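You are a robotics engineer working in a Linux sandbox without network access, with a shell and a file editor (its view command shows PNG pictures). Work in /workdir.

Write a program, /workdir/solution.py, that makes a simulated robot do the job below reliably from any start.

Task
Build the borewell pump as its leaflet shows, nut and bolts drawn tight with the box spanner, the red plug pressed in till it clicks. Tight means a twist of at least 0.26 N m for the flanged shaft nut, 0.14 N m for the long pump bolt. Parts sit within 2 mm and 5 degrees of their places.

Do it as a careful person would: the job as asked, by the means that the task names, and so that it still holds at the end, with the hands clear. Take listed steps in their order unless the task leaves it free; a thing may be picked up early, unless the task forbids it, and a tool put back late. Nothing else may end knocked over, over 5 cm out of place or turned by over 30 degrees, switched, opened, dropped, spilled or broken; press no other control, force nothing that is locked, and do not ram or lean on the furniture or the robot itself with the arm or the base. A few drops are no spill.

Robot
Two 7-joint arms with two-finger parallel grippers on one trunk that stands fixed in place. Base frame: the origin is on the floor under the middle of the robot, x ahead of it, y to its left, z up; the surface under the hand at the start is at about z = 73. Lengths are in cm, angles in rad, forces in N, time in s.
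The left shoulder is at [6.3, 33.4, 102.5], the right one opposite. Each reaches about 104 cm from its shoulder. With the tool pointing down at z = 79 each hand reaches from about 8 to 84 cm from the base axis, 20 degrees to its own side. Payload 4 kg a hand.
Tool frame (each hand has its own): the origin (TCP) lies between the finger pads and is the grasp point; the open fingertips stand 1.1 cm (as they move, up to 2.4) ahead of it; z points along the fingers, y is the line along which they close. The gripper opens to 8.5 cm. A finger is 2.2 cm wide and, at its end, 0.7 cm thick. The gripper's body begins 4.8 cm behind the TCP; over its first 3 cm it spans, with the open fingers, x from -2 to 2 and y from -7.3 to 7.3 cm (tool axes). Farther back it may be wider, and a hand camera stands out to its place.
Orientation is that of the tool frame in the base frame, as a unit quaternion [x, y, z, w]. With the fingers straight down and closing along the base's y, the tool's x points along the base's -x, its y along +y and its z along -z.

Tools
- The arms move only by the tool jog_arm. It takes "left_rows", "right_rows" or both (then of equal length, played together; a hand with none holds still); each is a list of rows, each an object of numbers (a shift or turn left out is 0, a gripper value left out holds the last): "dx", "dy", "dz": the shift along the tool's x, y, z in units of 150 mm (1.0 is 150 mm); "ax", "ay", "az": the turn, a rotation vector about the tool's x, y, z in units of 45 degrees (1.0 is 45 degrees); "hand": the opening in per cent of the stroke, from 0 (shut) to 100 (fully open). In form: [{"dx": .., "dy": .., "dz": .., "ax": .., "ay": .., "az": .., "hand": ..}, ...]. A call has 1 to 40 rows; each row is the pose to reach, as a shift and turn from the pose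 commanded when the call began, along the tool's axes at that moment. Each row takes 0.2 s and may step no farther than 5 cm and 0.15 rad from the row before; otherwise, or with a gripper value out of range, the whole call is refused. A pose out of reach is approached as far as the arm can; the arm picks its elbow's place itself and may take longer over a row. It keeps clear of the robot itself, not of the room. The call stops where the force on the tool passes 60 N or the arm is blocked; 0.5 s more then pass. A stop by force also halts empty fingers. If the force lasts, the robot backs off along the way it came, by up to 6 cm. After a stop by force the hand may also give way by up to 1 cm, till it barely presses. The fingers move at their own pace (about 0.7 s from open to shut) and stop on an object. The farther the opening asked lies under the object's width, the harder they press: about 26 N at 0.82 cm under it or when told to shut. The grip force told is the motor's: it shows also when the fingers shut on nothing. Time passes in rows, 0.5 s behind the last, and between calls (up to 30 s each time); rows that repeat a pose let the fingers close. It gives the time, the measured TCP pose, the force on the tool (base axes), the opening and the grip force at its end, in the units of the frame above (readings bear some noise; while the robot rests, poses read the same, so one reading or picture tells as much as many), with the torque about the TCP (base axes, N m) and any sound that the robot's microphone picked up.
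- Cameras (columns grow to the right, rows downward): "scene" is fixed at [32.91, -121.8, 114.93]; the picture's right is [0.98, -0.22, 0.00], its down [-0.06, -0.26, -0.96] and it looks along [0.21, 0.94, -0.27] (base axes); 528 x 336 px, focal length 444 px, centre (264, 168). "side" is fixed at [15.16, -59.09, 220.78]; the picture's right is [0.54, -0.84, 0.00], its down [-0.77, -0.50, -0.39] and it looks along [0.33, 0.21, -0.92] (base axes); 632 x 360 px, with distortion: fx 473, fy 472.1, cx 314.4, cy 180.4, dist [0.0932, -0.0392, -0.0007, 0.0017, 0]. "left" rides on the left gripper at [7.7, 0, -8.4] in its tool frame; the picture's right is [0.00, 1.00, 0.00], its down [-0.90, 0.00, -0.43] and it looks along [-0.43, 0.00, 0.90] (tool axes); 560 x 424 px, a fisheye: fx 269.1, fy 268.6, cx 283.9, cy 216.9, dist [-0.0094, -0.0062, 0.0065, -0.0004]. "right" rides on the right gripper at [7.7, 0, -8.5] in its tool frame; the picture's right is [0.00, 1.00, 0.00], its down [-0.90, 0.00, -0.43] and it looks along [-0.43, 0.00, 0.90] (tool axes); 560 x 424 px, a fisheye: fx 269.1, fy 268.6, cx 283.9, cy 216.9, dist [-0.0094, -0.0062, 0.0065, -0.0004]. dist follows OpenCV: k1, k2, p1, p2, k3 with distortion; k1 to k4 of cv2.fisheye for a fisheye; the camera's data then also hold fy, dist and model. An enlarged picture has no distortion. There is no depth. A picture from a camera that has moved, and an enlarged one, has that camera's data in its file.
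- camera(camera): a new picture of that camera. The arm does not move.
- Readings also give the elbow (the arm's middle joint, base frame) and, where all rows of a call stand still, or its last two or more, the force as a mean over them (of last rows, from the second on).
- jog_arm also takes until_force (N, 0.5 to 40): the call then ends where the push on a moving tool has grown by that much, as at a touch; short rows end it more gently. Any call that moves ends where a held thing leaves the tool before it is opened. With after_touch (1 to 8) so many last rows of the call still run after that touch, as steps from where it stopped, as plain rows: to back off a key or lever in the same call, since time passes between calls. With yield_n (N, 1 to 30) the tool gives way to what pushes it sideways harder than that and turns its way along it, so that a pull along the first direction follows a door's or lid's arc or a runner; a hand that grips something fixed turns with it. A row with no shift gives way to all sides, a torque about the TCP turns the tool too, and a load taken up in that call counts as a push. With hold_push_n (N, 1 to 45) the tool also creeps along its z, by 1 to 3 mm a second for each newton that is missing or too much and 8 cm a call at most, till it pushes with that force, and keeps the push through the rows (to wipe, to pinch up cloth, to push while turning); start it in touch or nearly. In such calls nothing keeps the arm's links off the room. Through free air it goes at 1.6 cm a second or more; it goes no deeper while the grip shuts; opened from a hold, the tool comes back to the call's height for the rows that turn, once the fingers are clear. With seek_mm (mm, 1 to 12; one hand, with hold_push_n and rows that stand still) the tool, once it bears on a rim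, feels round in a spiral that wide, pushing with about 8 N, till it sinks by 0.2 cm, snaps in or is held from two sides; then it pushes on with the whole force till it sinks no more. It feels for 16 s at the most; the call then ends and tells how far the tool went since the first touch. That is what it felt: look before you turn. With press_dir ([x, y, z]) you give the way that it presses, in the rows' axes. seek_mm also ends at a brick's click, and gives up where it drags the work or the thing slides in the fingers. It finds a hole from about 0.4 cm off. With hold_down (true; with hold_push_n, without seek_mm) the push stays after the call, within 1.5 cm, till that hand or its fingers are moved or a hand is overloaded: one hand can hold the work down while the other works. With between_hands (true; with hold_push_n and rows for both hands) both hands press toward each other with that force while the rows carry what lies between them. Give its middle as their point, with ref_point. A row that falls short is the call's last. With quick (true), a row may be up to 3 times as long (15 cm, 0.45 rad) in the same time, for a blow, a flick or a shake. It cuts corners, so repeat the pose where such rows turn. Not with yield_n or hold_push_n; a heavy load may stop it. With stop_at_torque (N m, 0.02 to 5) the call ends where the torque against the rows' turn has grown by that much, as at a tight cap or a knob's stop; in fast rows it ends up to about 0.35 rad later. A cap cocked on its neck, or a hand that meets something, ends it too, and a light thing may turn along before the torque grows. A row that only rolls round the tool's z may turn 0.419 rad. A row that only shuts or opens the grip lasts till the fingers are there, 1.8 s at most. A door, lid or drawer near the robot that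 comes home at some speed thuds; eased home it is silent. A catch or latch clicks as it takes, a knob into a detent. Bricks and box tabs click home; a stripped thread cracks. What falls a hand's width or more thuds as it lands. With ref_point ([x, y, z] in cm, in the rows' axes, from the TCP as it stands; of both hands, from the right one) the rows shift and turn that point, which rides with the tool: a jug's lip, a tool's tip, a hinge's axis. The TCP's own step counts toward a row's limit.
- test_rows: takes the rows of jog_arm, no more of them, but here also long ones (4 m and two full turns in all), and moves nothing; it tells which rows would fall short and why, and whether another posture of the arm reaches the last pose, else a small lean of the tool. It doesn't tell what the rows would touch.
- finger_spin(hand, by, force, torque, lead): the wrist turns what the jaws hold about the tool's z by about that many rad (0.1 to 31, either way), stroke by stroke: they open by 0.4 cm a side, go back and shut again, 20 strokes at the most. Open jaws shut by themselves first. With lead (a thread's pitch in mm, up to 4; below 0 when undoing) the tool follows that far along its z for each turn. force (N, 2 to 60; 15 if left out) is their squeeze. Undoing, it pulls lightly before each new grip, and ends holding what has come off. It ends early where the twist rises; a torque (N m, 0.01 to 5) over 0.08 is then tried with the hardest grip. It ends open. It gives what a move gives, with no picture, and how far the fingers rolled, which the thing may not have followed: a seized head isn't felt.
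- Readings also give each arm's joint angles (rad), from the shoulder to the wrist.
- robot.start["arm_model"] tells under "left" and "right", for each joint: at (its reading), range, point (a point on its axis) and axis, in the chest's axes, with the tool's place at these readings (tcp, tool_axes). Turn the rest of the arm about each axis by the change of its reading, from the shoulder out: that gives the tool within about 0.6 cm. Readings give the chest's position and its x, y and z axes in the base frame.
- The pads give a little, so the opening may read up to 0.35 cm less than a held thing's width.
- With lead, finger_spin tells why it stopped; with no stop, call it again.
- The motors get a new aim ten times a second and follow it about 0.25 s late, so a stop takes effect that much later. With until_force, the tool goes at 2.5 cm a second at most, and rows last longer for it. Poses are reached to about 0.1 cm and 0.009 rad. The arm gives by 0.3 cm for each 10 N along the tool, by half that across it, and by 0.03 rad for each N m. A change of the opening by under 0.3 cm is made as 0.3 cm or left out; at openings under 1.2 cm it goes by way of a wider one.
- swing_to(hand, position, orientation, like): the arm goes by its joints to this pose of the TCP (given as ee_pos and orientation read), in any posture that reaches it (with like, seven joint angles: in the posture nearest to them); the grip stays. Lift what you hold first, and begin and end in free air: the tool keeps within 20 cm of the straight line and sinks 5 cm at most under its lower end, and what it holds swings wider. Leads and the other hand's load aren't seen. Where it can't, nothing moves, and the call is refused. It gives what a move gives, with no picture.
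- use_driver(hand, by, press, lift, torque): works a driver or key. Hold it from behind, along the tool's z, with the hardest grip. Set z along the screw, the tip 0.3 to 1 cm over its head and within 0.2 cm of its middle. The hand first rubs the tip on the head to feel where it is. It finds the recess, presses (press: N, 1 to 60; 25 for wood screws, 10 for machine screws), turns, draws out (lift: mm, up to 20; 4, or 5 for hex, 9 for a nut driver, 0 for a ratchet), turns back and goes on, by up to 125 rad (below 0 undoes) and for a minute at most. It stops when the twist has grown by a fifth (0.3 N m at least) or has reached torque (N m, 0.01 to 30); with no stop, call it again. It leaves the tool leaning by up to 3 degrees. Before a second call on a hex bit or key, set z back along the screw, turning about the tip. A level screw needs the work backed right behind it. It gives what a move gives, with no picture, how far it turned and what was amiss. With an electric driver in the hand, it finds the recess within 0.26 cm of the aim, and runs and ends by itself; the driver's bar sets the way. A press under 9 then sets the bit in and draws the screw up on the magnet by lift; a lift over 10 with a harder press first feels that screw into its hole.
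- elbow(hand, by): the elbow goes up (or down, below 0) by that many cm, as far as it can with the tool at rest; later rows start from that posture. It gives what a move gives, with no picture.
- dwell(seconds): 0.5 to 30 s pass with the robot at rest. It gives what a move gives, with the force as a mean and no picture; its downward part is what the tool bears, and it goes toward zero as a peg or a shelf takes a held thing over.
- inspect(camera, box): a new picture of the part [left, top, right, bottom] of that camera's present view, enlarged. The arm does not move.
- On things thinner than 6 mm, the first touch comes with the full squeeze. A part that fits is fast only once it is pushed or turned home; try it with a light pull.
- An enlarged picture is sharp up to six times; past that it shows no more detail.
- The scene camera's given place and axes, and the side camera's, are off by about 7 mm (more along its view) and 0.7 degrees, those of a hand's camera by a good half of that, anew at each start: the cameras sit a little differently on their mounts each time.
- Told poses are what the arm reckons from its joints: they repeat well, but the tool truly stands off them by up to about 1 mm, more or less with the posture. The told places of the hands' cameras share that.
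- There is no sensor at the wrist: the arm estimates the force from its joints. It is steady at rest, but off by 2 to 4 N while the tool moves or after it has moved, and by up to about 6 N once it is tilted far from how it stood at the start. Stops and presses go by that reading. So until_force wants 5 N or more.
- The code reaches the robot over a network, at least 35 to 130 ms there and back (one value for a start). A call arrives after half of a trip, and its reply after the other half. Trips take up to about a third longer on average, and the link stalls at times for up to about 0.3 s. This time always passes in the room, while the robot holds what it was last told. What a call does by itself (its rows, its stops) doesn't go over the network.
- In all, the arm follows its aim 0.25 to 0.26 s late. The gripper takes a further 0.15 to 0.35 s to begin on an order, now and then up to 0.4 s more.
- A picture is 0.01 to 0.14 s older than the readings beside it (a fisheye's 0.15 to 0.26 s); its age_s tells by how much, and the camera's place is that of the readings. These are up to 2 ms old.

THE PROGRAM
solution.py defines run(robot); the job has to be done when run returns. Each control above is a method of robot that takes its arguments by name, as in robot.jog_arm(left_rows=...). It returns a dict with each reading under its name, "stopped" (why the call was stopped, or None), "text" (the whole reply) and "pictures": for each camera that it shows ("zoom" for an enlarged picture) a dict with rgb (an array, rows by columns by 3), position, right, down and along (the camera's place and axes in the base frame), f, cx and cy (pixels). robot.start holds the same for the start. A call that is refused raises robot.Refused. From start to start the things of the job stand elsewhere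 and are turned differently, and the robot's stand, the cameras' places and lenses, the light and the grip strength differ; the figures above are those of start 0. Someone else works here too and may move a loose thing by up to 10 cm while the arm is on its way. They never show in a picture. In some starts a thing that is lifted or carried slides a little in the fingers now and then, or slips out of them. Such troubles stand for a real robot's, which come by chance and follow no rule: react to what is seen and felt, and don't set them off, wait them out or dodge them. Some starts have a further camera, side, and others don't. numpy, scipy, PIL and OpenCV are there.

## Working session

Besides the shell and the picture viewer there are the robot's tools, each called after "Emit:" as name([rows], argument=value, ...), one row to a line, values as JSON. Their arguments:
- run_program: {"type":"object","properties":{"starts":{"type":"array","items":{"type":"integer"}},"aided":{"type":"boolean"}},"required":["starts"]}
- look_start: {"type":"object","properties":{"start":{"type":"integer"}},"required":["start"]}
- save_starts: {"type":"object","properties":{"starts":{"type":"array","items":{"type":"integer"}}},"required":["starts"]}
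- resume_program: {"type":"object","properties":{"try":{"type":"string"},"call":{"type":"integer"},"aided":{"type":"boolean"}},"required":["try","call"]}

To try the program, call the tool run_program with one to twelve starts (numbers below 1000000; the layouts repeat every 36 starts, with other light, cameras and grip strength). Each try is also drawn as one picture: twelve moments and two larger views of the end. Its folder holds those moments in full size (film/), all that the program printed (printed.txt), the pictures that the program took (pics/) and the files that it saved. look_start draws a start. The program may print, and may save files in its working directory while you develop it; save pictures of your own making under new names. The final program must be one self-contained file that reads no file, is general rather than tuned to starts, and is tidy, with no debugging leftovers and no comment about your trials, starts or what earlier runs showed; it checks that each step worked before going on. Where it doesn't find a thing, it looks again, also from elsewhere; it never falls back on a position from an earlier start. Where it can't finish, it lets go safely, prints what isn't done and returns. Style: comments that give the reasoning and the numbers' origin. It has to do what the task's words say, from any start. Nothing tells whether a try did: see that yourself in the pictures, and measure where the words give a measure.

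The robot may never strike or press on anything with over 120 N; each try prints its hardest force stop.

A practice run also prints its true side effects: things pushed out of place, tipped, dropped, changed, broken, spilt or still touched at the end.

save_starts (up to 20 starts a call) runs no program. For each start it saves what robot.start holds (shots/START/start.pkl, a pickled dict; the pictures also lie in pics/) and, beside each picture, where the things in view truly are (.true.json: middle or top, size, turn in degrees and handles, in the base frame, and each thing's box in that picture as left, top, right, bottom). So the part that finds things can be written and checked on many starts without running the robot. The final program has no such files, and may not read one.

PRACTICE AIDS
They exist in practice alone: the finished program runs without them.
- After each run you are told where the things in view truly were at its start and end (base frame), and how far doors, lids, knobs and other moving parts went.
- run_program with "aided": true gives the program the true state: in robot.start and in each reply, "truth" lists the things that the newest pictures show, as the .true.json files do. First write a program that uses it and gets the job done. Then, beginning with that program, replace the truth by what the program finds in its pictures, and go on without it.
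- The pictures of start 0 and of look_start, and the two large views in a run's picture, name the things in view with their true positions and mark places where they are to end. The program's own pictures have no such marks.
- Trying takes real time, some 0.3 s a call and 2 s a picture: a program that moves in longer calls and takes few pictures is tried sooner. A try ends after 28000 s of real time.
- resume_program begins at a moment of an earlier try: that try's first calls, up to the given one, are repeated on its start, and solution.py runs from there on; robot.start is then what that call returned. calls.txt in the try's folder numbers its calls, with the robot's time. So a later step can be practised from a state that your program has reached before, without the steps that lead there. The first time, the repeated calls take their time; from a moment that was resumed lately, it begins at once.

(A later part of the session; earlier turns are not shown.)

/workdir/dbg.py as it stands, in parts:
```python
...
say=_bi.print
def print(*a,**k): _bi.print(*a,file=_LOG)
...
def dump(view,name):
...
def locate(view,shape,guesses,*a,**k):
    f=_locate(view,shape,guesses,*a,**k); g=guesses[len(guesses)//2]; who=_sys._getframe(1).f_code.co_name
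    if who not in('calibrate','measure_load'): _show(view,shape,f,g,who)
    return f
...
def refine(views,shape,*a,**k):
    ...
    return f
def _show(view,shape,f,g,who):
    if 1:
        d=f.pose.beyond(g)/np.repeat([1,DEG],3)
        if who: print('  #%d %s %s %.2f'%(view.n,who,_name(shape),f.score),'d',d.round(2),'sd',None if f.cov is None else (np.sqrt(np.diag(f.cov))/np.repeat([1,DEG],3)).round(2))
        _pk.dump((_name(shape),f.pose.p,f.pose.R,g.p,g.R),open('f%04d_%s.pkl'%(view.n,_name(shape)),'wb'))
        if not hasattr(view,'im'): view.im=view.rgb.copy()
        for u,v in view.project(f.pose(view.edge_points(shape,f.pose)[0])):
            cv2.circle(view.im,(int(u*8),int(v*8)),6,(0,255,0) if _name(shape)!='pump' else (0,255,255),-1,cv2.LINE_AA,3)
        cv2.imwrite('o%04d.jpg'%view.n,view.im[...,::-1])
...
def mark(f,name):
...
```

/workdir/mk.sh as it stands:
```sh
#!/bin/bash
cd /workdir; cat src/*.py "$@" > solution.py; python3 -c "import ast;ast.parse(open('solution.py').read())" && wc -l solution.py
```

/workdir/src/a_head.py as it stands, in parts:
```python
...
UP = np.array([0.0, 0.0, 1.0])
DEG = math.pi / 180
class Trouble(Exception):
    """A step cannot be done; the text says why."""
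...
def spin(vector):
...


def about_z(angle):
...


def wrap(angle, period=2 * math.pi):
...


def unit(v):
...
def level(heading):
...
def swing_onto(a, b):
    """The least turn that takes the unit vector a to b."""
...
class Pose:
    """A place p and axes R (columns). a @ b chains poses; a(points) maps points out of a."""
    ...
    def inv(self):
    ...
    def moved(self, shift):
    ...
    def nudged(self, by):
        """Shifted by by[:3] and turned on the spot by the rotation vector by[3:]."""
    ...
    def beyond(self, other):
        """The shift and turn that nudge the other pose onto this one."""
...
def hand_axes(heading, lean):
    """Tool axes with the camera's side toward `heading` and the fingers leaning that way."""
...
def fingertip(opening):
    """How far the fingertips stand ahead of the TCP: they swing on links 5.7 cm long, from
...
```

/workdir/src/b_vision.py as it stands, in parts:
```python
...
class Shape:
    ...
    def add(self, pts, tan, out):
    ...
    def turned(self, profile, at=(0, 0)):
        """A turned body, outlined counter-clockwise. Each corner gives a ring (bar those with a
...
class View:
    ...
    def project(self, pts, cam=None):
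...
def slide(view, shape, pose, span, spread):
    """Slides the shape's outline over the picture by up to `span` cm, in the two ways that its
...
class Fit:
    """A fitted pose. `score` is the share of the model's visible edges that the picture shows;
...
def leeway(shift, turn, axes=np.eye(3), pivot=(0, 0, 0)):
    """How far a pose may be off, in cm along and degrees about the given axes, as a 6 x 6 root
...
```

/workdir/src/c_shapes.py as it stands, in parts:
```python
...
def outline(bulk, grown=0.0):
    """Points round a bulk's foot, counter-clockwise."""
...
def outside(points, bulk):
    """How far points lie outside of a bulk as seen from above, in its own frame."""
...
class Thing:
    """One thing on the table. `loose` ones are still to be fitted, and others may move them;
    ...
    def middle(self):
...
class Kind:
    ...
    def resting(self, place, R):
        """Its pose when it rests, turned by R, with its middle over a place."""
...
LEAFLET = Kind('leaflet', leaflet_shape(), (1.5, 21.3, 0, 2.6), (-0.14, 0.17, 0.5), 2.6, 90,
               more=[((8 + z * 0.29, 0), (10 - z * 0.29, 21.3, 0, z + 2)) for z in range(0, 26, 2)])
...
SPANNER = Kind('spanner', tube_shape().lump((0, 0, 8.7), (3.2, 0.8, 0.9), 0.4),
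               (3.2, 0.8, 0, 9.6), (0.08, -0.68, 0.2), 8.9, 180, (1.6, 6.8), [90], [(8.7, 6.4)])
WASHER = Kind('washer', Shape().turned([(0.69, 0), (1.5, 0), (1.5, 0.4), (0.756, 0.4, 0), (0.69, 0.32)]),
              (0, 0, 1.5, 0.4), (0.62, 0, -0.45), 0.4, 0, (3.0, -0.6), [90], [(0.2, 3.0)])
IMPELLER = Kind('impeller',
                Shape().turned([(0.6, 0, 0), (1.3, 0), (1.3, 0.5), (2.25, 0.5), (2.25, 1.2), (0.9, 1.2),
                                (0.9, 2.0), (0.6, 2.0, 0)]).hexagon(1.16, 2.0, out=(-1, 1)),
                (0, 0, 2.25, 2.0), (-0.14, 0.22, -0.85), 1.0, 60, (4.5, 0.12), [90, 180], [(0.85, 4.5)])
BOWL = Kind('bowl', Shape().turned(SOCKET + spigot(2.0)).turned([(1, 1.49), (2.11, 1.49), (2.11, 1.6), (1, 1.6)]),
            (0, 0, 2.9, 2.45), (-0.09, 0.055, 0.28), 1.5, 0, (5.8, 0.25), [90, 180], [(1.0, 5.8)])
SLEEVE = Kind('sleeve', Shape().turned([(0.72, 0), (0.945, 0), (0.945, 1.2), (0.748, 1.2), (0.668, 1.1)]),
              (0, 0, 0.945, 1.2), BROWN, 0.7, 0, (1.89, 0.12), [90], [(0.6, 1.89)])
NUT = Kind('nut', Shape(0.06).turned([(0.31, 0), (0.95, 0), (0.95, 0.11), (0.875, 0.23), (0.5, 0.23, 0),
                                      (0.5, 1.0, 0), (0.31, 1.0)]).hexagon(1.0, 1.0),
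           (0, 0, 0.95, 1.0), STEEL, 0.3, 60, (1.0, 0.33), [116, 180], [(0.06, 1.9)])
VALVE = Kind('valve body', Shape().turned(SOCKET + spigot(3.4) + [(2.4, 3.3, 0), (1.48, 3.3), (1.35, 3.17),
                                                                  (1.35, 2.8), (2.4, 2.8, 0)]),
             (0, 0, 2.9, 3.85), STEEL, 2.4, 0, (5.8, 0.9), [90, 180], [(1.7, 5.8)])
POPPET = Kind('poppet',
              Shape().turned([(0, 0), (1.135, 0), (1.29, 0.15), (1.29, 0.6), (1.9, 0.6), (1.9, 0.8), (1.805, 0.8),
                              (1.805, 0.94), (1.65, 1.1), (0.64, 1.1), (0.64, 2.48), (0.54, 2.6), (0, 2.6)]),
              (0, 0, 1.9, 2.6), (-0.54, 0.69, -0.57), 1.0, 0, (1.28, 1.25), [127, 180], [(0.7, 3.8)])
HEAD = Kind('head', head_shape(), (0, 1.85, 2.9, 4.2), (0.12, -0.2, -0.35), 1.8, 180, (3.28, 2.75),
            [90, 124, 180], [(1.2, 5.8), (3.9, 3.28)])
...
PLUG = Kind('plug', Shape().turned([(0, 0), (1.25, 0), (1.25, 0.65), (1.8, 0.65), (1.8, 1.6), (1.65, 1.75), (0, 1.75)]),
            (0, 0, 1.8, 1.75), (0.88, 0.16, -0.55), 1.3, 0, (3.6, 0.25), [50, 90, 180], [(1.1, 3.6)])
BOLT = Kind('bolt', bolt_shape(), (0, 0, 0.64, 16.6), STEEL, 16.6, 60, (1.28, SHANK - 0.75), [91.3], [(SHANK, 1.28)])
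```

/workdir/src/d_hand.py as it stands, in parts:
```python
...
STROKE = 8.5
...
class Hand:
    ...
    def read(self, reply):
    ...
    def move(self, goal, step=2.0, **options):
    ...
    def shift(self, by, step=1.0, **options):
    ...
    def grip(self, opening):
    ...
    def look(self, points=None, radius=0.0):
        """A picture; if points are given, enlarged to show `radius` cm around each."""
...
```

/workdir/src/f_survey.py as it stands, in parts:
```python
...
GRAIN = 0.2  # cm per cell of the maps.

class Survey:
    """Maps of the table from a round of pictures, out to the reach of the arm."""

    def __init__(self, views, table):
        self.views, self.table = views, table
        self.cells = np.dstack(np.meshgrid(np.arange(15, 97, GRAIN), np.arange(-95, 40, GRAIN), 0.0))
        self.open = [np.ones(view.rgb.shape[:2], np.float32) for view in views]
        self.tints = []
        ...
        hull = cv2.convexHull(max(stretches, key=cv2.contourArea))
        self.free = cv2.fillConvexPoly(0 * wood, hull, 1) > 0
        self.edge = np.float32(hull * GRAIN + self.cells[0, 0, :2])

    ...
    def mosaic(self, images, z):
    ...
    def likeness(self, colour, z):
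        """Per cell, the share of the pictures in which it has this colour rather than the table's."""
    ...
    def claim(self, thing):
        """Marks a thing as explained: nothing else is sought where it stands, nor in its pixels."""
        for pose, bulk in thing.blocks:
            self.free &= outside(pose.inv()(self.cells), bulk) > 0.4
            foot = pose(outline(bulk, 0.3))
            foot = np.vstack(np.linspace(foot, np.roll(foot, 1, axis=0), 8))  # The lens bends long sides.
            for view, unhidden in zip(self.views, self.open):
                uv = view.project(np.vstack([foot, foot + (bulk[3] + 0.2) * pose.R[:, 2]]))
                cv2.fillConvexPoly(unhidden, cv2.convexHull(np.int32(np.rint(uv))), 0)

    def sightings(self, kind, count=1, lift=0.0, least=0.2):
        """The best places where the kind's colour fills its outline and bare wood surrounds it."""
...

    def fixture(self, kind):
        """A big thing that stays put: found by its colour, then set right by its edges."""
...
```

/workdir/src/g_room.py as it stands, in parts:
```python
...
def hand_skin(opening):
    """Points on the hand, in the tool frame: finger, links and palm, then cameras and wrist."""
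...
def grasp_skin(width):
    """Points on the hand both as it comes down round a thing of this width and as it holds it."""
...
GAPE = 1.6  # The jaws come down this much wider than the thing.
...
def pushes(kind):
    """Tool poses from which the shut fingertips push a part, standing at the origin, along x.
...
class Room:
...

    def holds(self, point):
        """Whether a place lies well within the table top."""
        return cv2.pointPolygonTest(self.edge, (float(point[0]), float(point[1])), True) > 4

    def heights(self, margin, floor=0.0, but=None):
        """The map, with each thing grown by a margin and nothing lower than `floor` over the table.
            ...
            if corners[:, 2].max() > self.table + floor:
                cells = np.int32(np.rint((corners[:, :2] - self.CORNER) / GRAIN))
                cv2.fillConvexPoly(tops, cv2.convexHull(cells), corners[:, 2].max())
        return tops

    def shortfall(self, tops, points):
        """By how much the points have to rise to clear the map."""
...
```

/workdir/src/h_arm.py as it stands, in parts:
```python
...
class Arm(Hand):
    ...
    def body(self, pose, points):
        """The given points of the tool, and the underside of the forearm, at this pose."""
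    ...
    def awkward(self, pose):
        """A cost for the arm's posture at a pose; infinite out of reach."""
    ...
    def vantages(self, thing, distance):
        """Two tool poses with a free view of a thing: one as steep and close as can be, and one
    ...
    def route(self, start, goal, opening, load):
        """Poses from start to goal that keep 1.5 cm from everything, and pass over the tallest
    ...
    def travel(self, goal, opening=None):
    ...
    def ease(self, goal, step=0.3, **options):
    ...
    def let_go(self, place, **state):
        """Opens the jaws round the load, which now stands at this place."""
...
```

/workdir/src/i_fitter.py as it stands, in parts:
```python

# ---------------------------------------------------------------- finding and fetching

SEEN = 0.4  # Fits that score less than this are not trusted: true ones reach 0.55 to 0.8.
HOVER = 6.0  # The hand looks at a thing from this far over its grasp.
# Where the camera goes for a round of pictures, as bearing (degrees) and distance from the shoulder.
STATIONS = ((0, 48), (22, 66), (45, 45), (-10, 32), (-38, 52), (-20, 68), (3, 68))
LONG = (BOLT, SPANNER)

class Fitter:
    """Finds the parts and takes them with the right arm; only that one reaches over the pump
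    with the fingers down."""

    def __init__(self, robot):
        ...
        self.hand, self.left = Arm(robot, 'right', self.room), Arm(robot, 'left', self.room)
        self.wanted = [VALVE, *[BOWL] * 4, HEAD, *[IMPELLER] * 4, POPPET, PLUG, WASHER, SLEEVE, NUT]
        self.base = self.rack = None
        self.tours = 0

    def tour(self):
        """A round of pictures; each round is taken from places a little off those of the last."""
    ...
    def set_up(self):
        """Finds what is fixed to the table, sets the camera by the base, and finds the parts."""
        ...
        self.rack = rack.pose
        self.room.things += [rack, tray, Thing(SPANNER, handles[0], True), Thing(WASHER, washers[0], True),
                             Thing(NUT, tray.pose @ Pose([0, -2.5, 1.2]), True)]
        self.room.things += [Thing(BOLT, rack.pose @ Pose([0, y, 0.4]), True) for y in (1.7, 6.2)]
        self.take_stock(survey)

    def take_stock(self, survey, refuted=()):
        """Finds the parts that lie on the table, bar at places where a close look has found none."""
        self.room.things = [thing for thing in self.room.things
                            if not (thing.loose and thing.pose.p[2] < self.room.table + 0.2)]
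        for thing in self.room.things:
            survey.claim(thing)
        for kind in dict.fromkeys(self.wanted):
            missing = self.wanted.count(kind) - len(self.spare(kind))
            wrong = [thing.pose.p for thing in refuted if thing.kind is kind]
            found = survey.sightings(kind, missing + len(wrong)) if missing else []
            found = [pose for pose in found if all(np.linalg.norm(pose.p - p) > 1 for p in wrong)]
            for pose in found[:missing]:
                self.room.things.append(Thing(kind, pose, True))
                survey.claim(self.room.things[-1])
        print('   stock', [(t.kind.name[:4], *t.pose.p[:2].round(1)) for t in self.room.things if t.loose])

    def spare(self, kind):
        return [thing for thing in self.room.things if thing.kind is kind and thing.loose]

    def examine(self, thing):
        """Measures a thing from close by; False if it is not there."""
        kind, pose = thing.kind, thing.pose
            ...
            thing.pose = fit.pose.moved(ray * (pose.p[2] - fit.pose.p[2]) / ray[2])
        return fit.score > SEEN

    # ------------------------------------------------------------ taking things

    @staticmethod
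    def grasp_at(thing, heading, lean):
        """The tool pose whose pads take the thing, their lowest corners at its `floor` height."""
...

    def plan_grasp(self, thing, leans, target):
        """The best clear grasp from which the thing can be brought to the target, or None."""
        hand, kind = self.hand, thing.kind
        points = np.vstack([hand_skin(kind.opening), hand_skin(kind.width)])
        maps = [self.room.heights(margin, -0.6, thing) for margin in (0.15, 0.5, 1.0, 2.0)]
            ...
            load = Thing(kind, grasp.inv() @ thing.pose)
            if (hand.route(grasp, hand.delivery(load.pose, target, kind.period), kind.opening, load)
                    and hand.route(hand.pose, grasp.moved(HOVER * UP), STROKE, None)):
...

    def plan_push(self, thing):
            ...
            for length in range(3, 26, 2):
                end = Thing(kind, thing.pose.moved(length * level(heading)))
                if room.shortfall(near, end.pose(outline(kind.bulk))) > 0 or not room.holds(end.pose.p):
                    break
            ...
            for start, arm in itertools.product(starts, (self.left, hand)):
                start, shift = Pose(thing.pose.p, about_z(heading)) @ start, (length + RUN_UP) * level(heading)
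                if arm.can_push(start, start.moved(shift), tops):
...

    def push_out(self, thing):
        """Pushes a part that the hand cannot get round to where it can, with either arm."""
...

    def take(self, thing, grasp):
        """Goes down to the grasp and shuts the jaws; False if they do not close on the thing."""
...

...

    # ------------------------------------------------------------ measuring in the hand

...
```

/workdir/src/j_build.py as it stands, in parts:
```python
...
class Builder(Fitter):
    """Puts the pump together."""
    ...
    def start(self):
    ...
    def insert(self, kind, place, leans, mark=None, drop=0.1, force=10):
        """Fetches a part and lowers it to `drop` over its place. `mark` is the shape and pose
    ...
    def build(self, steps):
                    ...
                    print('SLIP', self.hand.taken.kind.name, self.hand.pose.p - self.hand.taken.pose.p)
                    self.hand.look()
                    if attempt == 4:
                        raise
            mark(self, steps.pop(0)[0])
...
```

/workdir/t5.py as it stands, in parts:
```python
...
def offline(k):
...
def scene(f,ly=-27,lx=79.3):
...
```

```bash
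cd /workdir && cp -r src src_old4 && python3 - <<'EOF'
def sub(p,a,b,n=1):
    s=open(p).read(); assert s.count(a)>=1,(p,a); open(p,'w').write(s.replace(a,b) if n==0 else s.replace(a,b,n))
p='src/i_fitter.py'; s=open(p).read()
def part(a,b): i=s.index(a); return s[i:s.index(b,i)] if b else s[i:]
finder=s[:s.index('    def take_stock(')]
finder=finder.replace('finding and fetching','finding the parts').replace('class Fitter:','class Finder:').replace('''"""Finds the parts and takes them with the right arm; only that one reaches over the pump
    with the fingers down."""''','''"""Keeps track of the things on the table, with the camera of the right arm. That arm does
    the work: only it reaches over the pump with the fingers down."""''')
finder=finder.replace('''HOVER = 6.0  # The hand looks at a thing from this far over its grasp.
''','''SURE = 0.6  # A part that scores less may lie otherwise than was thought.
''').replace("WASHER, SLEEVE, NUT]","WASHER, SLEEVE, NUT,\n                       BOLT, BOLT, SPANNER]")
finder=finder.replace('''        self.room.things += [rack, tray, Thing(SPANNER, handles[0], True), Thing(WASHER, washers[0], True),
                             Thing(NUT, tray.pose @ Pose([0, -2.5, 1.2]), True)]
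        self.room.things += [Thing(BOLT, rack.pose @ Pose([0, y, 0.4]), True) for y in (1.7, 6.2)]
''','''        perches = [(SPANNER, handles[0]), (WASHER, washers[0]), (NUT, tray.pose @ Pose([0, -2.5, 1.2])),
                   *[(BOLT, rack.pose @ Pose([0, y, 0.4])) for y in (1.7, 6.2)]]
        self.room.things += [rack, tray] + [Thing(kind, pose, loose=True, perched=True) for kind, pose in perches]
''')
finder+='''    def take_stock(self, survey, refuted=()):
        """Finds the parts that lie on the table, bar at places where a close look has found none."""
        self.room.things = [thing for thing in self.room.things if thing.perched or not thing.loose]
        for thing in self.room.things:
            survey.claim(thing)
        for search, kind in itertools.product((survey.standing, survey.fallen), dict.fromkeys(self.wanted)):
            missing = self.wanted.count(kind) - len(self.spare(kind))
            wrong = [thing.middle[:2] for thing in refuted if thing.kind is kind]
            found = [Thing(kind, pose, loose=True) for pose in search(kind, missing + len(wrong))] if missing else []
            for thing in [thing for thing in found if all(math.dist(thing.middle[:2], p) > 1.5 for p in wrong)][:missing]:
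                self.room.things.append(thing)
                survey.claim(thing)
        print('   stock', [(t.kind.name[:4] + '~' * int(t.tipped), *t.middle[:2].round(1)) for t in self.room.things if t.loose and not t.perched])

'''+part('    def spare(','    # ------------------------------------------------------------ taking')
finder=finder.replace('"""Measures a thing from close by; False if it is not there."""','"""Measures an upright thing from close by, and gives the score of the fit."""').replace('''        return fit.score > SEEN

''','''        return fit.score

''')
finder+='''    def study(self, thing):
        """Finds how a thing lies, from two sides; False if it is not there."""
        kind, views = thing.kind, []
        for pose in self.hand.vantages(thing, 26 if kind in LONG else 19):
            self.hand.travel(pose, STROKE)
            views.append(self.hand.look(thing.middle, max(kind.radius, kind.height / 2) + 2.5))
        fit = attitude(views, thing, self.room.table)
        if fit.score > SEEN:
            thing.pose = fit.pose
        return fit.score > SEEN
'''
att='''

def attitude(views, thing, table):
    """The best fit to two pictures of all the ways in which a thing can lie near its place."""
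    kind, fits = thing.kind, []
    spread = leeway([0.3, 0.3, 0.02], [3, 3, 6])
    for tilt in (0, 20, *kind.rests):
        if kind in LONG:  # The survey has told their line, but not which end is which.
            if tilt < 90:
                continue
            ends = (thing.pose, thing.pose.turned(about_z(math.pi), thing.pose([0, 0, 8.5])))
            guesses = [end.turned(about_z(turn * DEG), end([0, 0, 8.5])) for end in ends for turn in np.arange(-6, 7, 1.5)]
        else:
            turns = np.arange(0, 360 if tilt % 180 else max(kind.period / DEG, 1), 15) * DEG
            rolls = (-30, 0, 30, 90) if kind is HEAD and tilt == 90 else (0, 30) if kind is NUT and tilt % 180 else (0,)
            place = np.r_[thing.middle[:2], thing.pose.p[2] if thing.perched and tilt < 90 else table]
            guesses = [kind.resting(place, about_z(turn) @ spin([0, tilt * DEG, 0]) @ about_z(roll * DEG))
                       for turn in turns for roll in rolls]
        found = sorted((slide(views[0], kind.shape, pose, 2.5, spread) for pose in guesses), key=lambda pair: -pair[0])
        for _, pose in found[:3]:
            pose = refine(views[:1], kind.shape, pose, spread, 0.15).pose
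            # How far along the first line of sight it lies shows in the second picture.
            along = leeway([0.02, 0.02, 0.5], 0, swing_onto(UP, unit(views[0].cam.p - pose.p)))
            pose = locate(views[1], kind.shape, [pose.nudged(along[:, 2] * k) for k in (-1, 0, 1, 2, 3)], 0.15, along, 1).pose
            pose = refine(views, kind.shape, pose, leeway(0.2, 5), 0.12).pose
            fits.append(Fit(pose, np.mean([refine([view], kind.shape, pose, leeway(0.04, 0.5)).score for view in views])))
    print('   study', kind.name, ' '.join('%.0f:%.2f' % (fit.pose.tilt / DEG, fit.score) for fit in fits))
    return max(fits, key=lambda fit: fit.score)


class Finder:'''
finder=finder.replace('\n\nclass Finder:',att)
rest='''

# ---------------------------------------------------------------- taking the parts

HOVER = 6.0  # The hand looks at a thing from this far over its grasp.
SIDEWAYS = np.arange(-45, 61, 5) * DEG  # The leans at which the hand clears the table.


class Fitter(Finder):
    """Takes the parts, after pushing them free or standing them up where that is needed."""

'''+part('    @staticmethod\n    def grasp_at','    def take(self')
rest=rest.replace("np.vstack([hand_skin(kind.opening), hand_skin(kind.width)])","grasp_skin(kind.width)").replace("kind.opening, load)","kind.width, load)").replace("hand_skin(kind.opening)","grasp_skin(kind.width)")
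rest=rest.replace("end = Thing(kind, thing.pose.moved(length * level(heading)))","end = Thing(kind, Pose(foot + length * level(heading)))").replace("Pose(thing.pose.p, about_z(heading)) @ start","Pose(foot, about_z(heading)) @ start").replace("points, starts, ways = grasp_skin(kind.width), list(pushes(kind)), []","points, starts, foot, ways = grasp_skin(kind.width), list(pushes(kind)), np.r_[thing.middle[:2], room.table], []")
rest+='''    def holds(self, thing):
        """The clear grasps of a tipped thing, each with its width. They close level and square
        to its axis, so that leaning the hand tilts the thing by as much."""
        hand, kind, axis = self.hand, thing.kind, thing.pose.R[:, 2]
        tops, points = self.room.heights(0.4, 0, thing), thing.pose(kind.points)
        headings = (math.atan2(axis[1], axis[0]) + np.array([0, math.pi]) if axis[2] > -0.98
                    else thing.pose.yaw + np.arange(0, 360, 20) * DEG)
        swept, found = np.vstack([points - down * UP for down in range(4)]), []
        for z, width in kind.waists:
            waist, fingers = thing.pose([0, 0, z]), grasp_skin(width)
            for heading, lean, share in itertools.product(headings, SIDEWAYS, (1, 0.6)):
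                # The waist lies as far within the pads' edges as the ground allows.
                deep = share * min(1.1, (waist[2] - points[:, 2].min() - 0.1) / (math.cos(lean) + abs(math.sin(lean))))
                R = hand_axes(heading, lean)
                grasp = Pose(waist + R @ [(1.1 - deep) * np.clip(3 * lean, -1, 1), 0, deep - fingertip(width)], R)
                cost = hand.awkward(grasp) + hand.awkward(grasp.moved(HOVER * UP)) + 3 * (1 - share)
                if cost < math.inf and self.room.shortfall(tops, hand.body(grasp, fingers)) <= 0:
                    x, y, ahead = grasp.inv()(swept).T
                    if not ((np.abs(x) < 1.2) & (np.abs(y) > width / 2 + 0.25) & (ahead < fingertip(width) + 0.1)).any():
                        found.append((cost, grasp, width))
        return [way[1:] for way in sorted(found, key=lambda way: way[0])]

    def tiltings(self, thing, tilts):
        """The ways to bring a thing to one of these tilts: grasp, width and the hand's last lean."""
        holds = self.holds(thing)
        for tilt in tilts:
            ways = []
            for (grasp, width), sign in itertools.product(holds, (1, -1)):
                out, axis = np.cross(UP, grasp.R[:, 1]), thing.pose.R[:, 2]
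                lean = math.asin(grasp.R[2, 0])
                last = lean + wrap(math.atan2(axis @ out, axis[2]) - sign * tilt)
                if SIDEWAYS[0] <= last <= SIDEWAYS[-1]:
                    ways.append((abs(lean - 0.15) + abs(last - 0.15) + max(abs(lean - 0.15), abs(last - 0.15)) + 0.01 * len(ways), grasp, width, last))
            yield from (way[1:] for way in sorted(ways, key=lambda way: way[0])[:12])

    def open_spots(self, thing):
        """Places in easy reach, those first that are farthest from all things and from the table's edge."""
        others = [block for other in self.room.things if other is not thing for block in other.blocks]
        spots = [np.r_[(self.hand.shoulder + distance * level(bearing * DEG))[:2], self.room.table]
                 for distance in range(36, 61, 4) for bearing in range(-40, 60, 6)]
        return sorted(spots, key=lambda spot: 0.05 * np.linalg.norm(spot - thing.middle) - min(
            self.room.inside(spot) - 3, *[outside(pose.inv()(spot), bulk) for pose, bulk in others]))[:12]

    def plan_turn(self, thing, tilts):
        """A grasp, its width and the tool pose that sets the thing down at one of these tilts,
        so that it is upright, or so that the next grasp gets it on."""
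        hand, room, kind = self.hand, self.room, thing.kind
        tops, spots = room.heights(1.5, 0, thing), self.open_spots(thing)
        for grasp, width, lean in self.tiltings(thing, tilts):
            load, fingers = Thing(kind, grasp.inv() @ thing.pose), grasp_skin(width)
            for spot, turn in itertools.product(spots, (90, 60, 120, -90, 30, 0)):
                R = hand_axes(hand.bearing(spot) + turn * DEG, lean)
                laid = Thing(kind, kind.resting(spot + 0.05 * UP, R @ load.pose.R))
                place = laid.pose @ load.pose.inv()
                place = place.moved(max(room.table + 0.15 - place(fingers)[:, 2].min(), 0) * UP)
                if (hand.awkward(place) < 4 and room.shortfall(tops, np.vstack([hand.body(place, fingers), laid.hull + UP])) <= 0
                        and (not laid.tipped or any(self.tiltings(laid, self.next_tilts(laid))))
                        and hand.route(grasp, place, width, load) and hand.route(hand.pose, grasp.moved(HOVER * UP), STROKE, None)):
                    print('   turn', kind.name, 'tilt %.0f -> %.0f' % (thing.pose.tilt / DEG, laid.pose.tilt / DEG), 'lean %.0f -> %.0f' % (math.asin(grasp.R[2, 0]) / DEG, lean / DEG), 'turn', turn, 'at', spot[:2], 'drop %.1f' % ((place @ load.pose).p[2] - laid.pose.p[2]))
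                    return grasp, width, place
        return None

    @staticmethod
    def next_tilts(thing):
        """One grasp tilts a thing by 100 degrees at the most, so one that is upside down goes by
        way of its side. The squat ones right themselves from 30 degrees."""
        return np.array([90] if thing.pose.tilt > 140 * DEG else [0] if thing.kind in LONG else [0, 15, 30]) * DEG

    def turn(self, thing, tilts):
        """Picks up a thing and sets it down in the open at another tilt; False if there is no way to."""
        hand, plan = self.hand, self.plan_turn(thing, tilts)
        if plan and self.take(thing, *plan[:2]):
            hand.travel(plan[2].moved(UP))
            hand.ease(plan[2], until_force=8)
            hand.let_go(hand.pose @ hand.load.pose, loose=True)
            hand.shift(HOVER * UP)
        return plan is not None

    def take(self, thing, grasp, width):
        """Goes down to the grasp and shuts the jaws; False if they do not close on the thing."""
        hand, kind = self.hand, thing.kind
        hand.travel(grasp.moved(HOVER * UP), width + GAPE)
        # An opening 0.9 cm under the width gives the full squeeze.
        if hand.move(grasp, 0.5, until_force=10) and abs(hand.grip(max(width - 0.9, 0)) - width) < 0.3:
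            pose = hand.pose.inv() @ thing.pose
            hand.load = Thing(kind, pose.moved(-pose([0, 0, kind.floor]) * [0, 1, 0]))  # The jaws centre it.
            hand.taken, hand.held = thing, hand.width
            self.room.things.remove(thing)
            return True
        print('   missed', hand.width, hand.pose.beyond(grasp)[:3])
        hand.grip(width + GAPE)
        hand.shift(HOVER * UP)
        return False

    def fetch(self, kind, leans, target):
        """Finds a part of this kind and takes hold of it."""
        hand, refuted = self.hand, []
        for _ in range(14):
            if not self.spare(kind):
                self.take_stock(Survey(self.tour(), self.room.table), refuted)
                continue
            thing = min(self.spare(kind), key=lambda thing: np.linalg.norm(thing.pose.p - hand.shoulder))
            grasp, score = None if thing.tipped else self.plan_grasp(thing, leans, target), 0
            if grasp:
                hand.travel(grasp.moved(HOVER * UP), kind.width + GAPE)
                score = self.examine(thing)
            if kind in LONG and not thing.tipped:
                there = score > SEEN
            else:
                there = (score > SURE and kind not in self.dropped) or self.study(thing)
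            if not there:
                self.room.things.remove(thing)
                refuted.append(thing)
                self.take_stock(Survey(self.tour(), self.room.table), refuted)
            elif thing.tipped:
                if not self.turn(thing, [*self.next_tilts(thing), thing.pose.tilt]):
                    self.push_out(thing)
            else:
                grasp = self.plan_grasp(thing, leans, target)
                if grasp is None:
                    self.push_out(thing)
                elif self.take(thing, grasp, kind.width):
                    return
        raise Trouble(f'the {kind.name} could not be found and taken')

'''+part('    # ------------------------------------------------------------ measuring in the hand',None)
finder=finder.replace("        self.tours = 0\n","        self.tours = 0\n        self.dropped = set()  # Kinds of which a part has fallen, and so may lie any way up.\n")
open('src/i_finder.py','w').write(finder); open(p,'w').write(rest)
sub('src/g_room.py','''    def holds(self, point):
        """Whether a place lies well within the table top."""
        return cv2.pointPolygonTest(self.edge, (float(point[0]), float(point[1])), True) > 4
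''','''    def inside(self, point):
        """How far a place lies within the table top."""
        return cv2.pointPolygonTest(self.edge, (float(point[0]), float(point[1])), True)
''')
sub(p,"not room.holds(end.pose.p)","room.inside(end.pose.p) < 4")
p='src/f_survey.py'; s=open(p).read()
i=s.index('    def sightings('); j=s.index('    def fixture(')
s=s[:i]+'''    def sightings(self, kind, count=1, lift=0.0, least=0.2, bulk=None):
        """The best places where the kind's colour fills its outline (or that of another bulk)
        and bare wood surrounds it."""
        bulk, face = (bulk, bulk[3]) if bulk else (kind.bulk, kind.face)
        like = self.likeness(kind.colour, self.table + lift + face) * self.free
        around = like + 0.5 * self.mosaic([np.clip(odd - 2.5, 0, 1) for odd in self.odd], self.table) * self.free
        half = int((math.hypot(*bulk[:2]) + bulk[2] + 2.5) / GRAIN)
        grid = np.dstack(np.meshgrid(*[np.arange(-half, half + 1) * GRAIN] * 2, 0.0))
        yaws = np.arange(-45, 45 if kind is LEAFLET else 135, 4 if bulk[1] else 180) * DEG
        scores = []
        for yaw in yaws:
            local = grid @ about_z(yaw)
            out = outside(local, bulk)
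            inside, band = out <= 0, (out > 0.7) & (out < 2.2)
            if kind is LEAFLET:  # Only its foot is sought; the rest of the board rises behind that.
                band &= local[..., 0] < bulk[0]
            scores.append(cv2.filter2D(like, -1, inside / inside.sum()) - cv2.filter2D(around, -1, band / band.sum()))
        best, found = np.max(scores, axis=0), []
        while len(found) < count and best.max() > least:
            cell = np.unravel_index(best.argmax(), best.shape)
            yaw = yaws[np.argmax([score[cell] for score in scores])]
            found.append(Pose(self.cells[cell] + (self.table + lift) * UP, about_z(yaw)))
            found[-1].score = best.max()
            best[outside(found[-1].inv()(self.cells), bulk) < bulk[2] + 1] = -1
        return found

    def standing(self, kind, count):
        return [] if kind is BOLT else self.sightings(kind, count)

    def fallen(self, kind, count):
        """Rough poses of things of this kind that lie on their sides."""
        flat = spin([0, kind.rests[0] * DEG, 0])
        if kind is SPANNER:  # Its handle shows best.
            return [pose @ Pose([0, -8.7, 0.8], about_z(math.pi / 2) @ flat)
                    for pose in self.sightings(kind, count, least=0.1, bulk=(3.2, 0.8, 0, 1.2))]
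        bulk = (0, 8, 0.3, 0.6) if kind is BOLT else (0, 0, math.sqrt(kind.radius * kind.height / 2), kind.radius)
        return [kind.resting(pose.p, pose.R @ about_z(math.pi / 2) @ flat)
                for pose in self.sightings(kind, count, least=0.05, bulk=bulk)]

'''+s[j:]
s=s.replace('''            self.free &= outside(pose.inv()(self.cells), bulk) > 0.4
            foot = pose(outline(bulk, 0.3))
            foot = np.vstack(np.linspace(foot, np.roll(foot, 1, axis=0), 8))  # The lens bends long sides.
            for view, unhidden in zip(self.views, self.open):
                uv = view.project(np.vstack([foot, foot + (bulk[3] + 0.2) * pose.R[:, 2]]))
                cv2.fillConvexPoly(unhidden, cv2.convexHull(np.int32(np.rint(uv))), 0)
''','''            foot = pose(outline(bulk, 0.3))
            foot = np.vstack(np.linspace(foot, np.roll(foot, 1, axis=0), 8))  # The lens bends long sides.
            corners = np.vstack([foot, foot + (bulk[3] + 0.2) * pose.R[:, 2]])
            blank(self.free, (corners - self.cells[0, 0])[:, :2] / GRAIN)
            for view, unhidden in zip(self.views, self.open):
                blank(unhidden, view.project(corners))
''').replace("self.free = cv2.fillConvexPoly(0 * wood, hull, 1) > 0","self.free = cv2.fillConvexPoly(0 * wood, hull, 1)")
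s=s.replace('''

class Survey:''','''

def blank(image, points, value=0):
    """Fills the hull of these pixels."""
    cv2.fillConvexPoly(image, cv2.convexHull(np.int32(np.rint(points))), value)


class Survey:''')
open(p,'w').write(s)
sub('src/g_room.py','''                cells = np.int32(np.rint((corners[:, :2] - self.CORNER) / GRAIN))
                cv2.fillConvexPoly(tops, cv2.convexHull(cells), corners[:, 2].max())
''','''                blank(tops, (corners[:, :2] - self.CORNER) / GRAIN, corners[:, 2].max())
''')
sub('src/j_build.py','''                    self.hand.look()
''','''                    self.hand.look()
                    self.dropped.add(self.hand.taken.kind)
''')
sub('dbg.py',"if who not in('calibrate','measure_load')","if who not in('calibrate','measure_load','attitude')")
sub('dbg.py',"def _show(view","""_attitude=attitude
def attitude(views,thing,table):
    f=_attitude(views,thing,table); _pk.dump((thing.kind.name,thing.pose.p,thing.pose.R,thing.perched,table,[v.n for v in views]),open('s%04d.pkl'%views[0].n,'wb'))
    for v in views: _show(v,thing.kind.shape,f,thing.pose,None)
    print('  #%d,%d study %s %.2f tilt %.0f'%(views[0].n,views[1].n,thing.kind.name,f.score,f.pose.tilt/DEG),'mid',f.pose([0,0,thing.kind.height/2]).round(2),'low %.2f'%(f.pose(thing.kind.points)[:,2].min()-table))
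    return f
def _show(view""")
EOF
cat > /tmp/a.py <<'EOF'
import sys; sys.path.insert(0,'/workdir')
from t5 import *
f=offline(0)
for kind in (IMPELLER,BOWL,SLEEVE,NUT,VALVE,POPPET,HEAD,PLUG,SPANNER,BOLT):
  for tilt in kind.rests:
    for az in (0,100,200):
        scene(f); th=Thing(kind,kind.resting(np.array([45,-45,73.]),about_z(az*DEG)@spin([0,tilt*DEG,0])),True); f.room.things.append(th); t=time.time()
        p=f.plan_turn(th,[*f.next_tilts(th),th.pose.tilt])
        if p is None or time.time()-t>3: print(kind.name,tilt,az,p is not None,'%.1f'%(time.time()-t))
        if tilt==180: break
EOF
python3 /tmp/a.py
```

```text
   turn impeller tilt 90 -> 0 lean -35 -> 55 turn 90 at [ 51.477 -57.7  ] drop 0.8
   turn impeller tilt 90 -> 0 lean -35 -> 55 turn 90 at [ 51.477 -57.7  ] drop 0.8
   turn impeller tilt 90 -> 0 lean -35 -> 55 turn 90 at [ 51.477 -57.7  ] drop 0.8
   turn impeller tilt 180 -> 90 lean 55 -> -35 turn 90 at [ 51.477 -57.7  ] drop 0.0
   turn bowl tilt 90 -> 0 lean -35 -> 55 turn 90 at [ 51.477 -57.7  ] drop 0.6
   turn bowl tilt 90 -> 0 lean -35 -> 55 turn 90 at [ 51.477 -57.7  ] drop 0.6
   turn bowl tilt 90 -> 0 lean -35 -> 55 turn 90 at [ 51.477 -57.7  ] drop 0.6
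   turn bowl tilt 180 -> 90 lean 55 -> -35 turn 90 at [ 51.477 -57.7  ] drop 0.0
   turn sleeve tilt 90 -> 0 lean -35 -> 55 turn 90 at [ 51.477 -57.7  ] drop 1.2
   turn sleeve tilt 90 -> 0 lean -35 -> 55 turn 90 at [ 51.477 -57.7  ] drop 1.2
   turn sleeve tilt 90 -> 0 lean -35 -> 55 turn 90 at [ 51.477 -57.7  ] drop 1.2
   turn nut tilt 116 -> 15 lean -45 -> 56 turn 90 at [ 51.477 -57.7  ] drop 1.5
   turn nut tilt 116 -> 15 lean -45 -> 56 turn 90 at [ 51.477 -57.7  ] drop 1.5
nut 116 100 True 8.3
   turn nut tilt 116 -> 30 lean -35 -> 51 turn 90 at [ 51.477 -57.7  ] drop 1.2
   turn nut tilt 180 -> 90 lean 55 -> -35 turn 90 at [ 51.477 -57.7  ] drop 0.6
   turn valve body tilt 90 -> 0 lean -35 -> 55 turn 90 at [ 51.477 -57.7  ] drop 0.0
   turn valve body tilt 90 -> 0 lean -35 -> 55 turn 90 at [ 51.477 -57.7  ] drop 0.0
   turn valve body tilt 90 -> 0 lean -35 -> 55 turn 90 at [ 51.477 -57.7  ] drop 0.0
   turn valve body tilt 180 -> 90 lean 55 -> -35 turn 90 at [ 51.477 -57.7  ] drop 0.0
   turn poppet tilt 127 -> 30 lean -40 -> 57 turn 90 at [ 51.477 -57.7  ] drop 0.5
   turn poppet tilt 127 -> 30 lean -40 -> 57 turn 90 at [ 51.477 -57.7  ] drop 0.5
   turn poppet tilt 127 -> 30 lean -40 -> 57 turn 90 at [ 51.477 -57.7  ] drop 0.5
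   turn poppet tilt 180 -> 90 lean 55 -> -35 turn 90 at [ 51.477 -57.7  ] drop 0.0
   turn head tilt 90 -> 30 lean -5 -> 55 turn 90 at [ 51.477 -57.7  ] drop 0.0
   turn head tilt 90 -> 30 lean -5 -> 55 turn 90 at [ 51.477 -57.7  ] drop 0.0
   turn head tilt 90 -> 30 lean -5 -> 55 turn 90 at [ 51.477 -57.7  ] drop 0.0
head 124 0 False 0.2
head 124 100 False 0.2
head 124 200 False 0.2
   turn head tilt 180 -> 90 lean -35 -> 55 turn 90 at [ 51.477 -57.7  ] drop 0.0
   turn plug tilt 50 -> 0 lean -15 -> 35 turn 90 at [ 51.477 -57.7  ] drop 0.5
   turn plug tilt 50 -> 0 lean -20 -> 30 turn 90 at [ 51.477 -57.7  ] drop 0.5
   turn plug tilt 50 -> 0 lean 35 -> -15 turn 90 at [ 51.477 -57.7  ] drop 0.3
   turn plug tilt 90 -> 0 lean -35 -> 55 turn 90 at [ 51.477 -57.7  ] drop 0.5
   turn plug tilt 90 -> 0 lean -35 -> 55 turn 90 at [ 51.477 -57.7  ] drop 0.5
   turn plug tilt 90 -> 0 lean -35 -> 55 turn 90 at [ 51.477 -57.7  ] drop 0.5
   turn plug tilt 180 -> 90 lean 55 -> -35 turn 90 at [ 51.477 -57.7  ] drop 0.0
   turn spanner tilt 90 -> 0 lean -35 -> 55 turn 90 at [ 51.477 -57.7  ] drop 0.0
   turn spanner tilt 90 -> 0 lean -35 -> 55 turn 90 at [ 51.477 -57.7  ] drop 0.0
   turn spanner tilt 90 -> 90 lean 10 -> 10 turn 90 at [ 51.477 -57.7  ] drop 0.0
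   turn bolt tilt 91 -> 0 lean -35 -> 56 turn 90 at [ 51.477 -57.7  ] drop 0.0
   turn bolt tilt 91 -> 0 lean -35 -> 56 turn 90 at [ 51.477 -57.7  ] drop -0.0
   turn bolt tilt 91 -> 91 lean 10 -> 10 turn 90 at [ 51.477 -57.7  ] drop 0.1
```

```bash
cd /workdir && python3 - <<'EOF'
def sub(p,a,b,n=1):
    s=open(p).read(); assert s.count(a)>=1,(p,a); open(p,'w').write(s.replace(a,b) if n==0 else s.replace(a,b,n))
p='src/i_fitter.py'
sub(p,"if axis[2] > -0.98","if abs(axis[2]) < 0.98")
sub(p,'''                if SIDEWAYS[0] <= last <= SIDEWAYS[-1]:
''','''                # A bolt cannot be stood on the table; it has to come upright in the grip that it is fitted with.
                if SIDEWAYS[0] <= last <= (-25 * DEG if thing.kind is BOLT and not tilt else SIDEWAYS[-1]):
''')
sub(p,'''            elif thing.tipped:
                if not self.turn(thing, [*self.next_tilts(thing), thing.pose.tilt]):
                    self.push_out(thing)
''','''            elif thing.tipped:
                way = next(self.tiltings(thing, [0]), None) if kind is BOLT else None
                if way is None:
                    if not self.turn(thing, [*self.next_tilts(thing), thing.pose.tilt]):
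                        self.push_out(thing)
                elif self.take(thing, *way[:2]):
                    return
''')
EOF
cat > ex7.py <<'EOF'

def attempt(fn):
    try: return fn()
    except Trouble as e: print('TROUBLE',repr(e))
@guarded
def run(robot):
    f=Builder(robot); f.start(); f.set_up(); mark(f,'setup'); h=f.hand
    def near(kind): return min(f.spare(kind),key=lambda t:np.linalg.norm(t.pose.p-h.shoulder))
    def lay(kind,tilts):
        for t in tilts:
            th=near(kind) if t==tilts[0] else f.room.things[-1]
            if not f.study(th): print('NOT SEEN'); return
            if not f.turn(th,[t*DEG]): print('NO WAY'); return
        f.study(f.room.things[-1])
    def throw(kind,leans):
        f.fetch(kind,leans,f.base@Pose([0,0,16])); spot=f.open_spots(h.taken)[0]
        R=hand_axes(h.bearing(spot)+90*DEG,55*DEG); laid=kind.resting(spot+0.3*UP,R@h.load.pose.R); place=laid@h.load.pose.inv()
        place=place.moved(max(f.room.table+0.3-place(grasp_skin(kind.width))[:,2].min(),0)*UP)
        h.travel(place); h.let_go(laid,loose=True); h.shift(6*UP)
    for kind,tilts in ((IMPELLER,(90,180)),(BOWL,(90,180)),(VALVE,(90,180)),(PLUG,(90,180)),(POPPET,(100,)),(SLEEVE,(90,)),(HEAD,(90,))):
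        attempt(lambda: lay(kind,tilts)); mark(f,'laid '+kind.name)
    for kind,leans in ((NUT,(-30,-20,-10,0)),(SPANNER,(-20,-25,-30)),(BOLT,(-30,-35,-40))):
        attempt(lambda: throw(kind,leans)); mark(f,'thrown '+kind.name)
    f.take_stock(Survey(f.tour(),f.room.table)); mark(f,'stock')
    for th in list(f.room.things):
        if th.loose and th.kind in (NUT,SPANNER,BOLT,POPPET,SLEEVE,HEAD) and not th.perched: attempt(lambda: f.study(th))
    mark(f,'end'); say('DONE')
EOF
./mk.sh dbg.py ex7.py
```

```text
1851 solution.py
```

Emit:
run_program(starts=[3])

```text
start 3: the program ran to its end; ended at 896 s after 315 calls; force stops 9, the hardest at 71 N; side effects: none; picture: runs/047_start3/film.png
truly, at the start (base frame, cm): fibre thrust washer middle [63.7, -8.8, 74.7], turned -90.0 degrees; black stage impeller middle [39.5, -33.9, 74.0], turned -161.0 degrees; cream diffuser bowl middle [33.8, -52.5, 74.2], turned 55.0 degrees; black stage impeller middle [45.3, 8.7, 74.0], turned -5.0 degrees; cream diffuser bowl middle [62.9, -46.7, 74.2], turned -102.0 degrees; black stage impeller middle [48.0, -25.2, 74.0], turned -23.0 degrees; cream diffuser bowl middle [42.9, -42.7, 74.2], turned -33.0 degrees; black stage impeller middle [53.3, -5.1, 74.0], turned 174.0 degrees; cream diffuser bowl middle [47.1, -65.3, 74.2], turned -49.0 degrees; bronze shaft sleeve middle [52.2, -15.2, 73.6], turned -99.0 degrees; grey valve body middle [70.0, -35.0, 74.9], turned -175.0 degrees; blue valve poppet middle [70.8, -24.1, 74.3], turned -152.0 degrees; brass discharge head middle [62.3, -72.6, 75.1], turned -27.0 degrees; flanged shaft nut middle [63.7, -13.5, 74.7], turned -90.0 degrees; long pump bolt middle [71.8, -0.5, 81.7], turned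 -90.0 degrees; long pump bolt middle [72.2, -4.6, 81.7], turned -90.0 degrees
truly, at the end (base frame, cm): 
DONE
```

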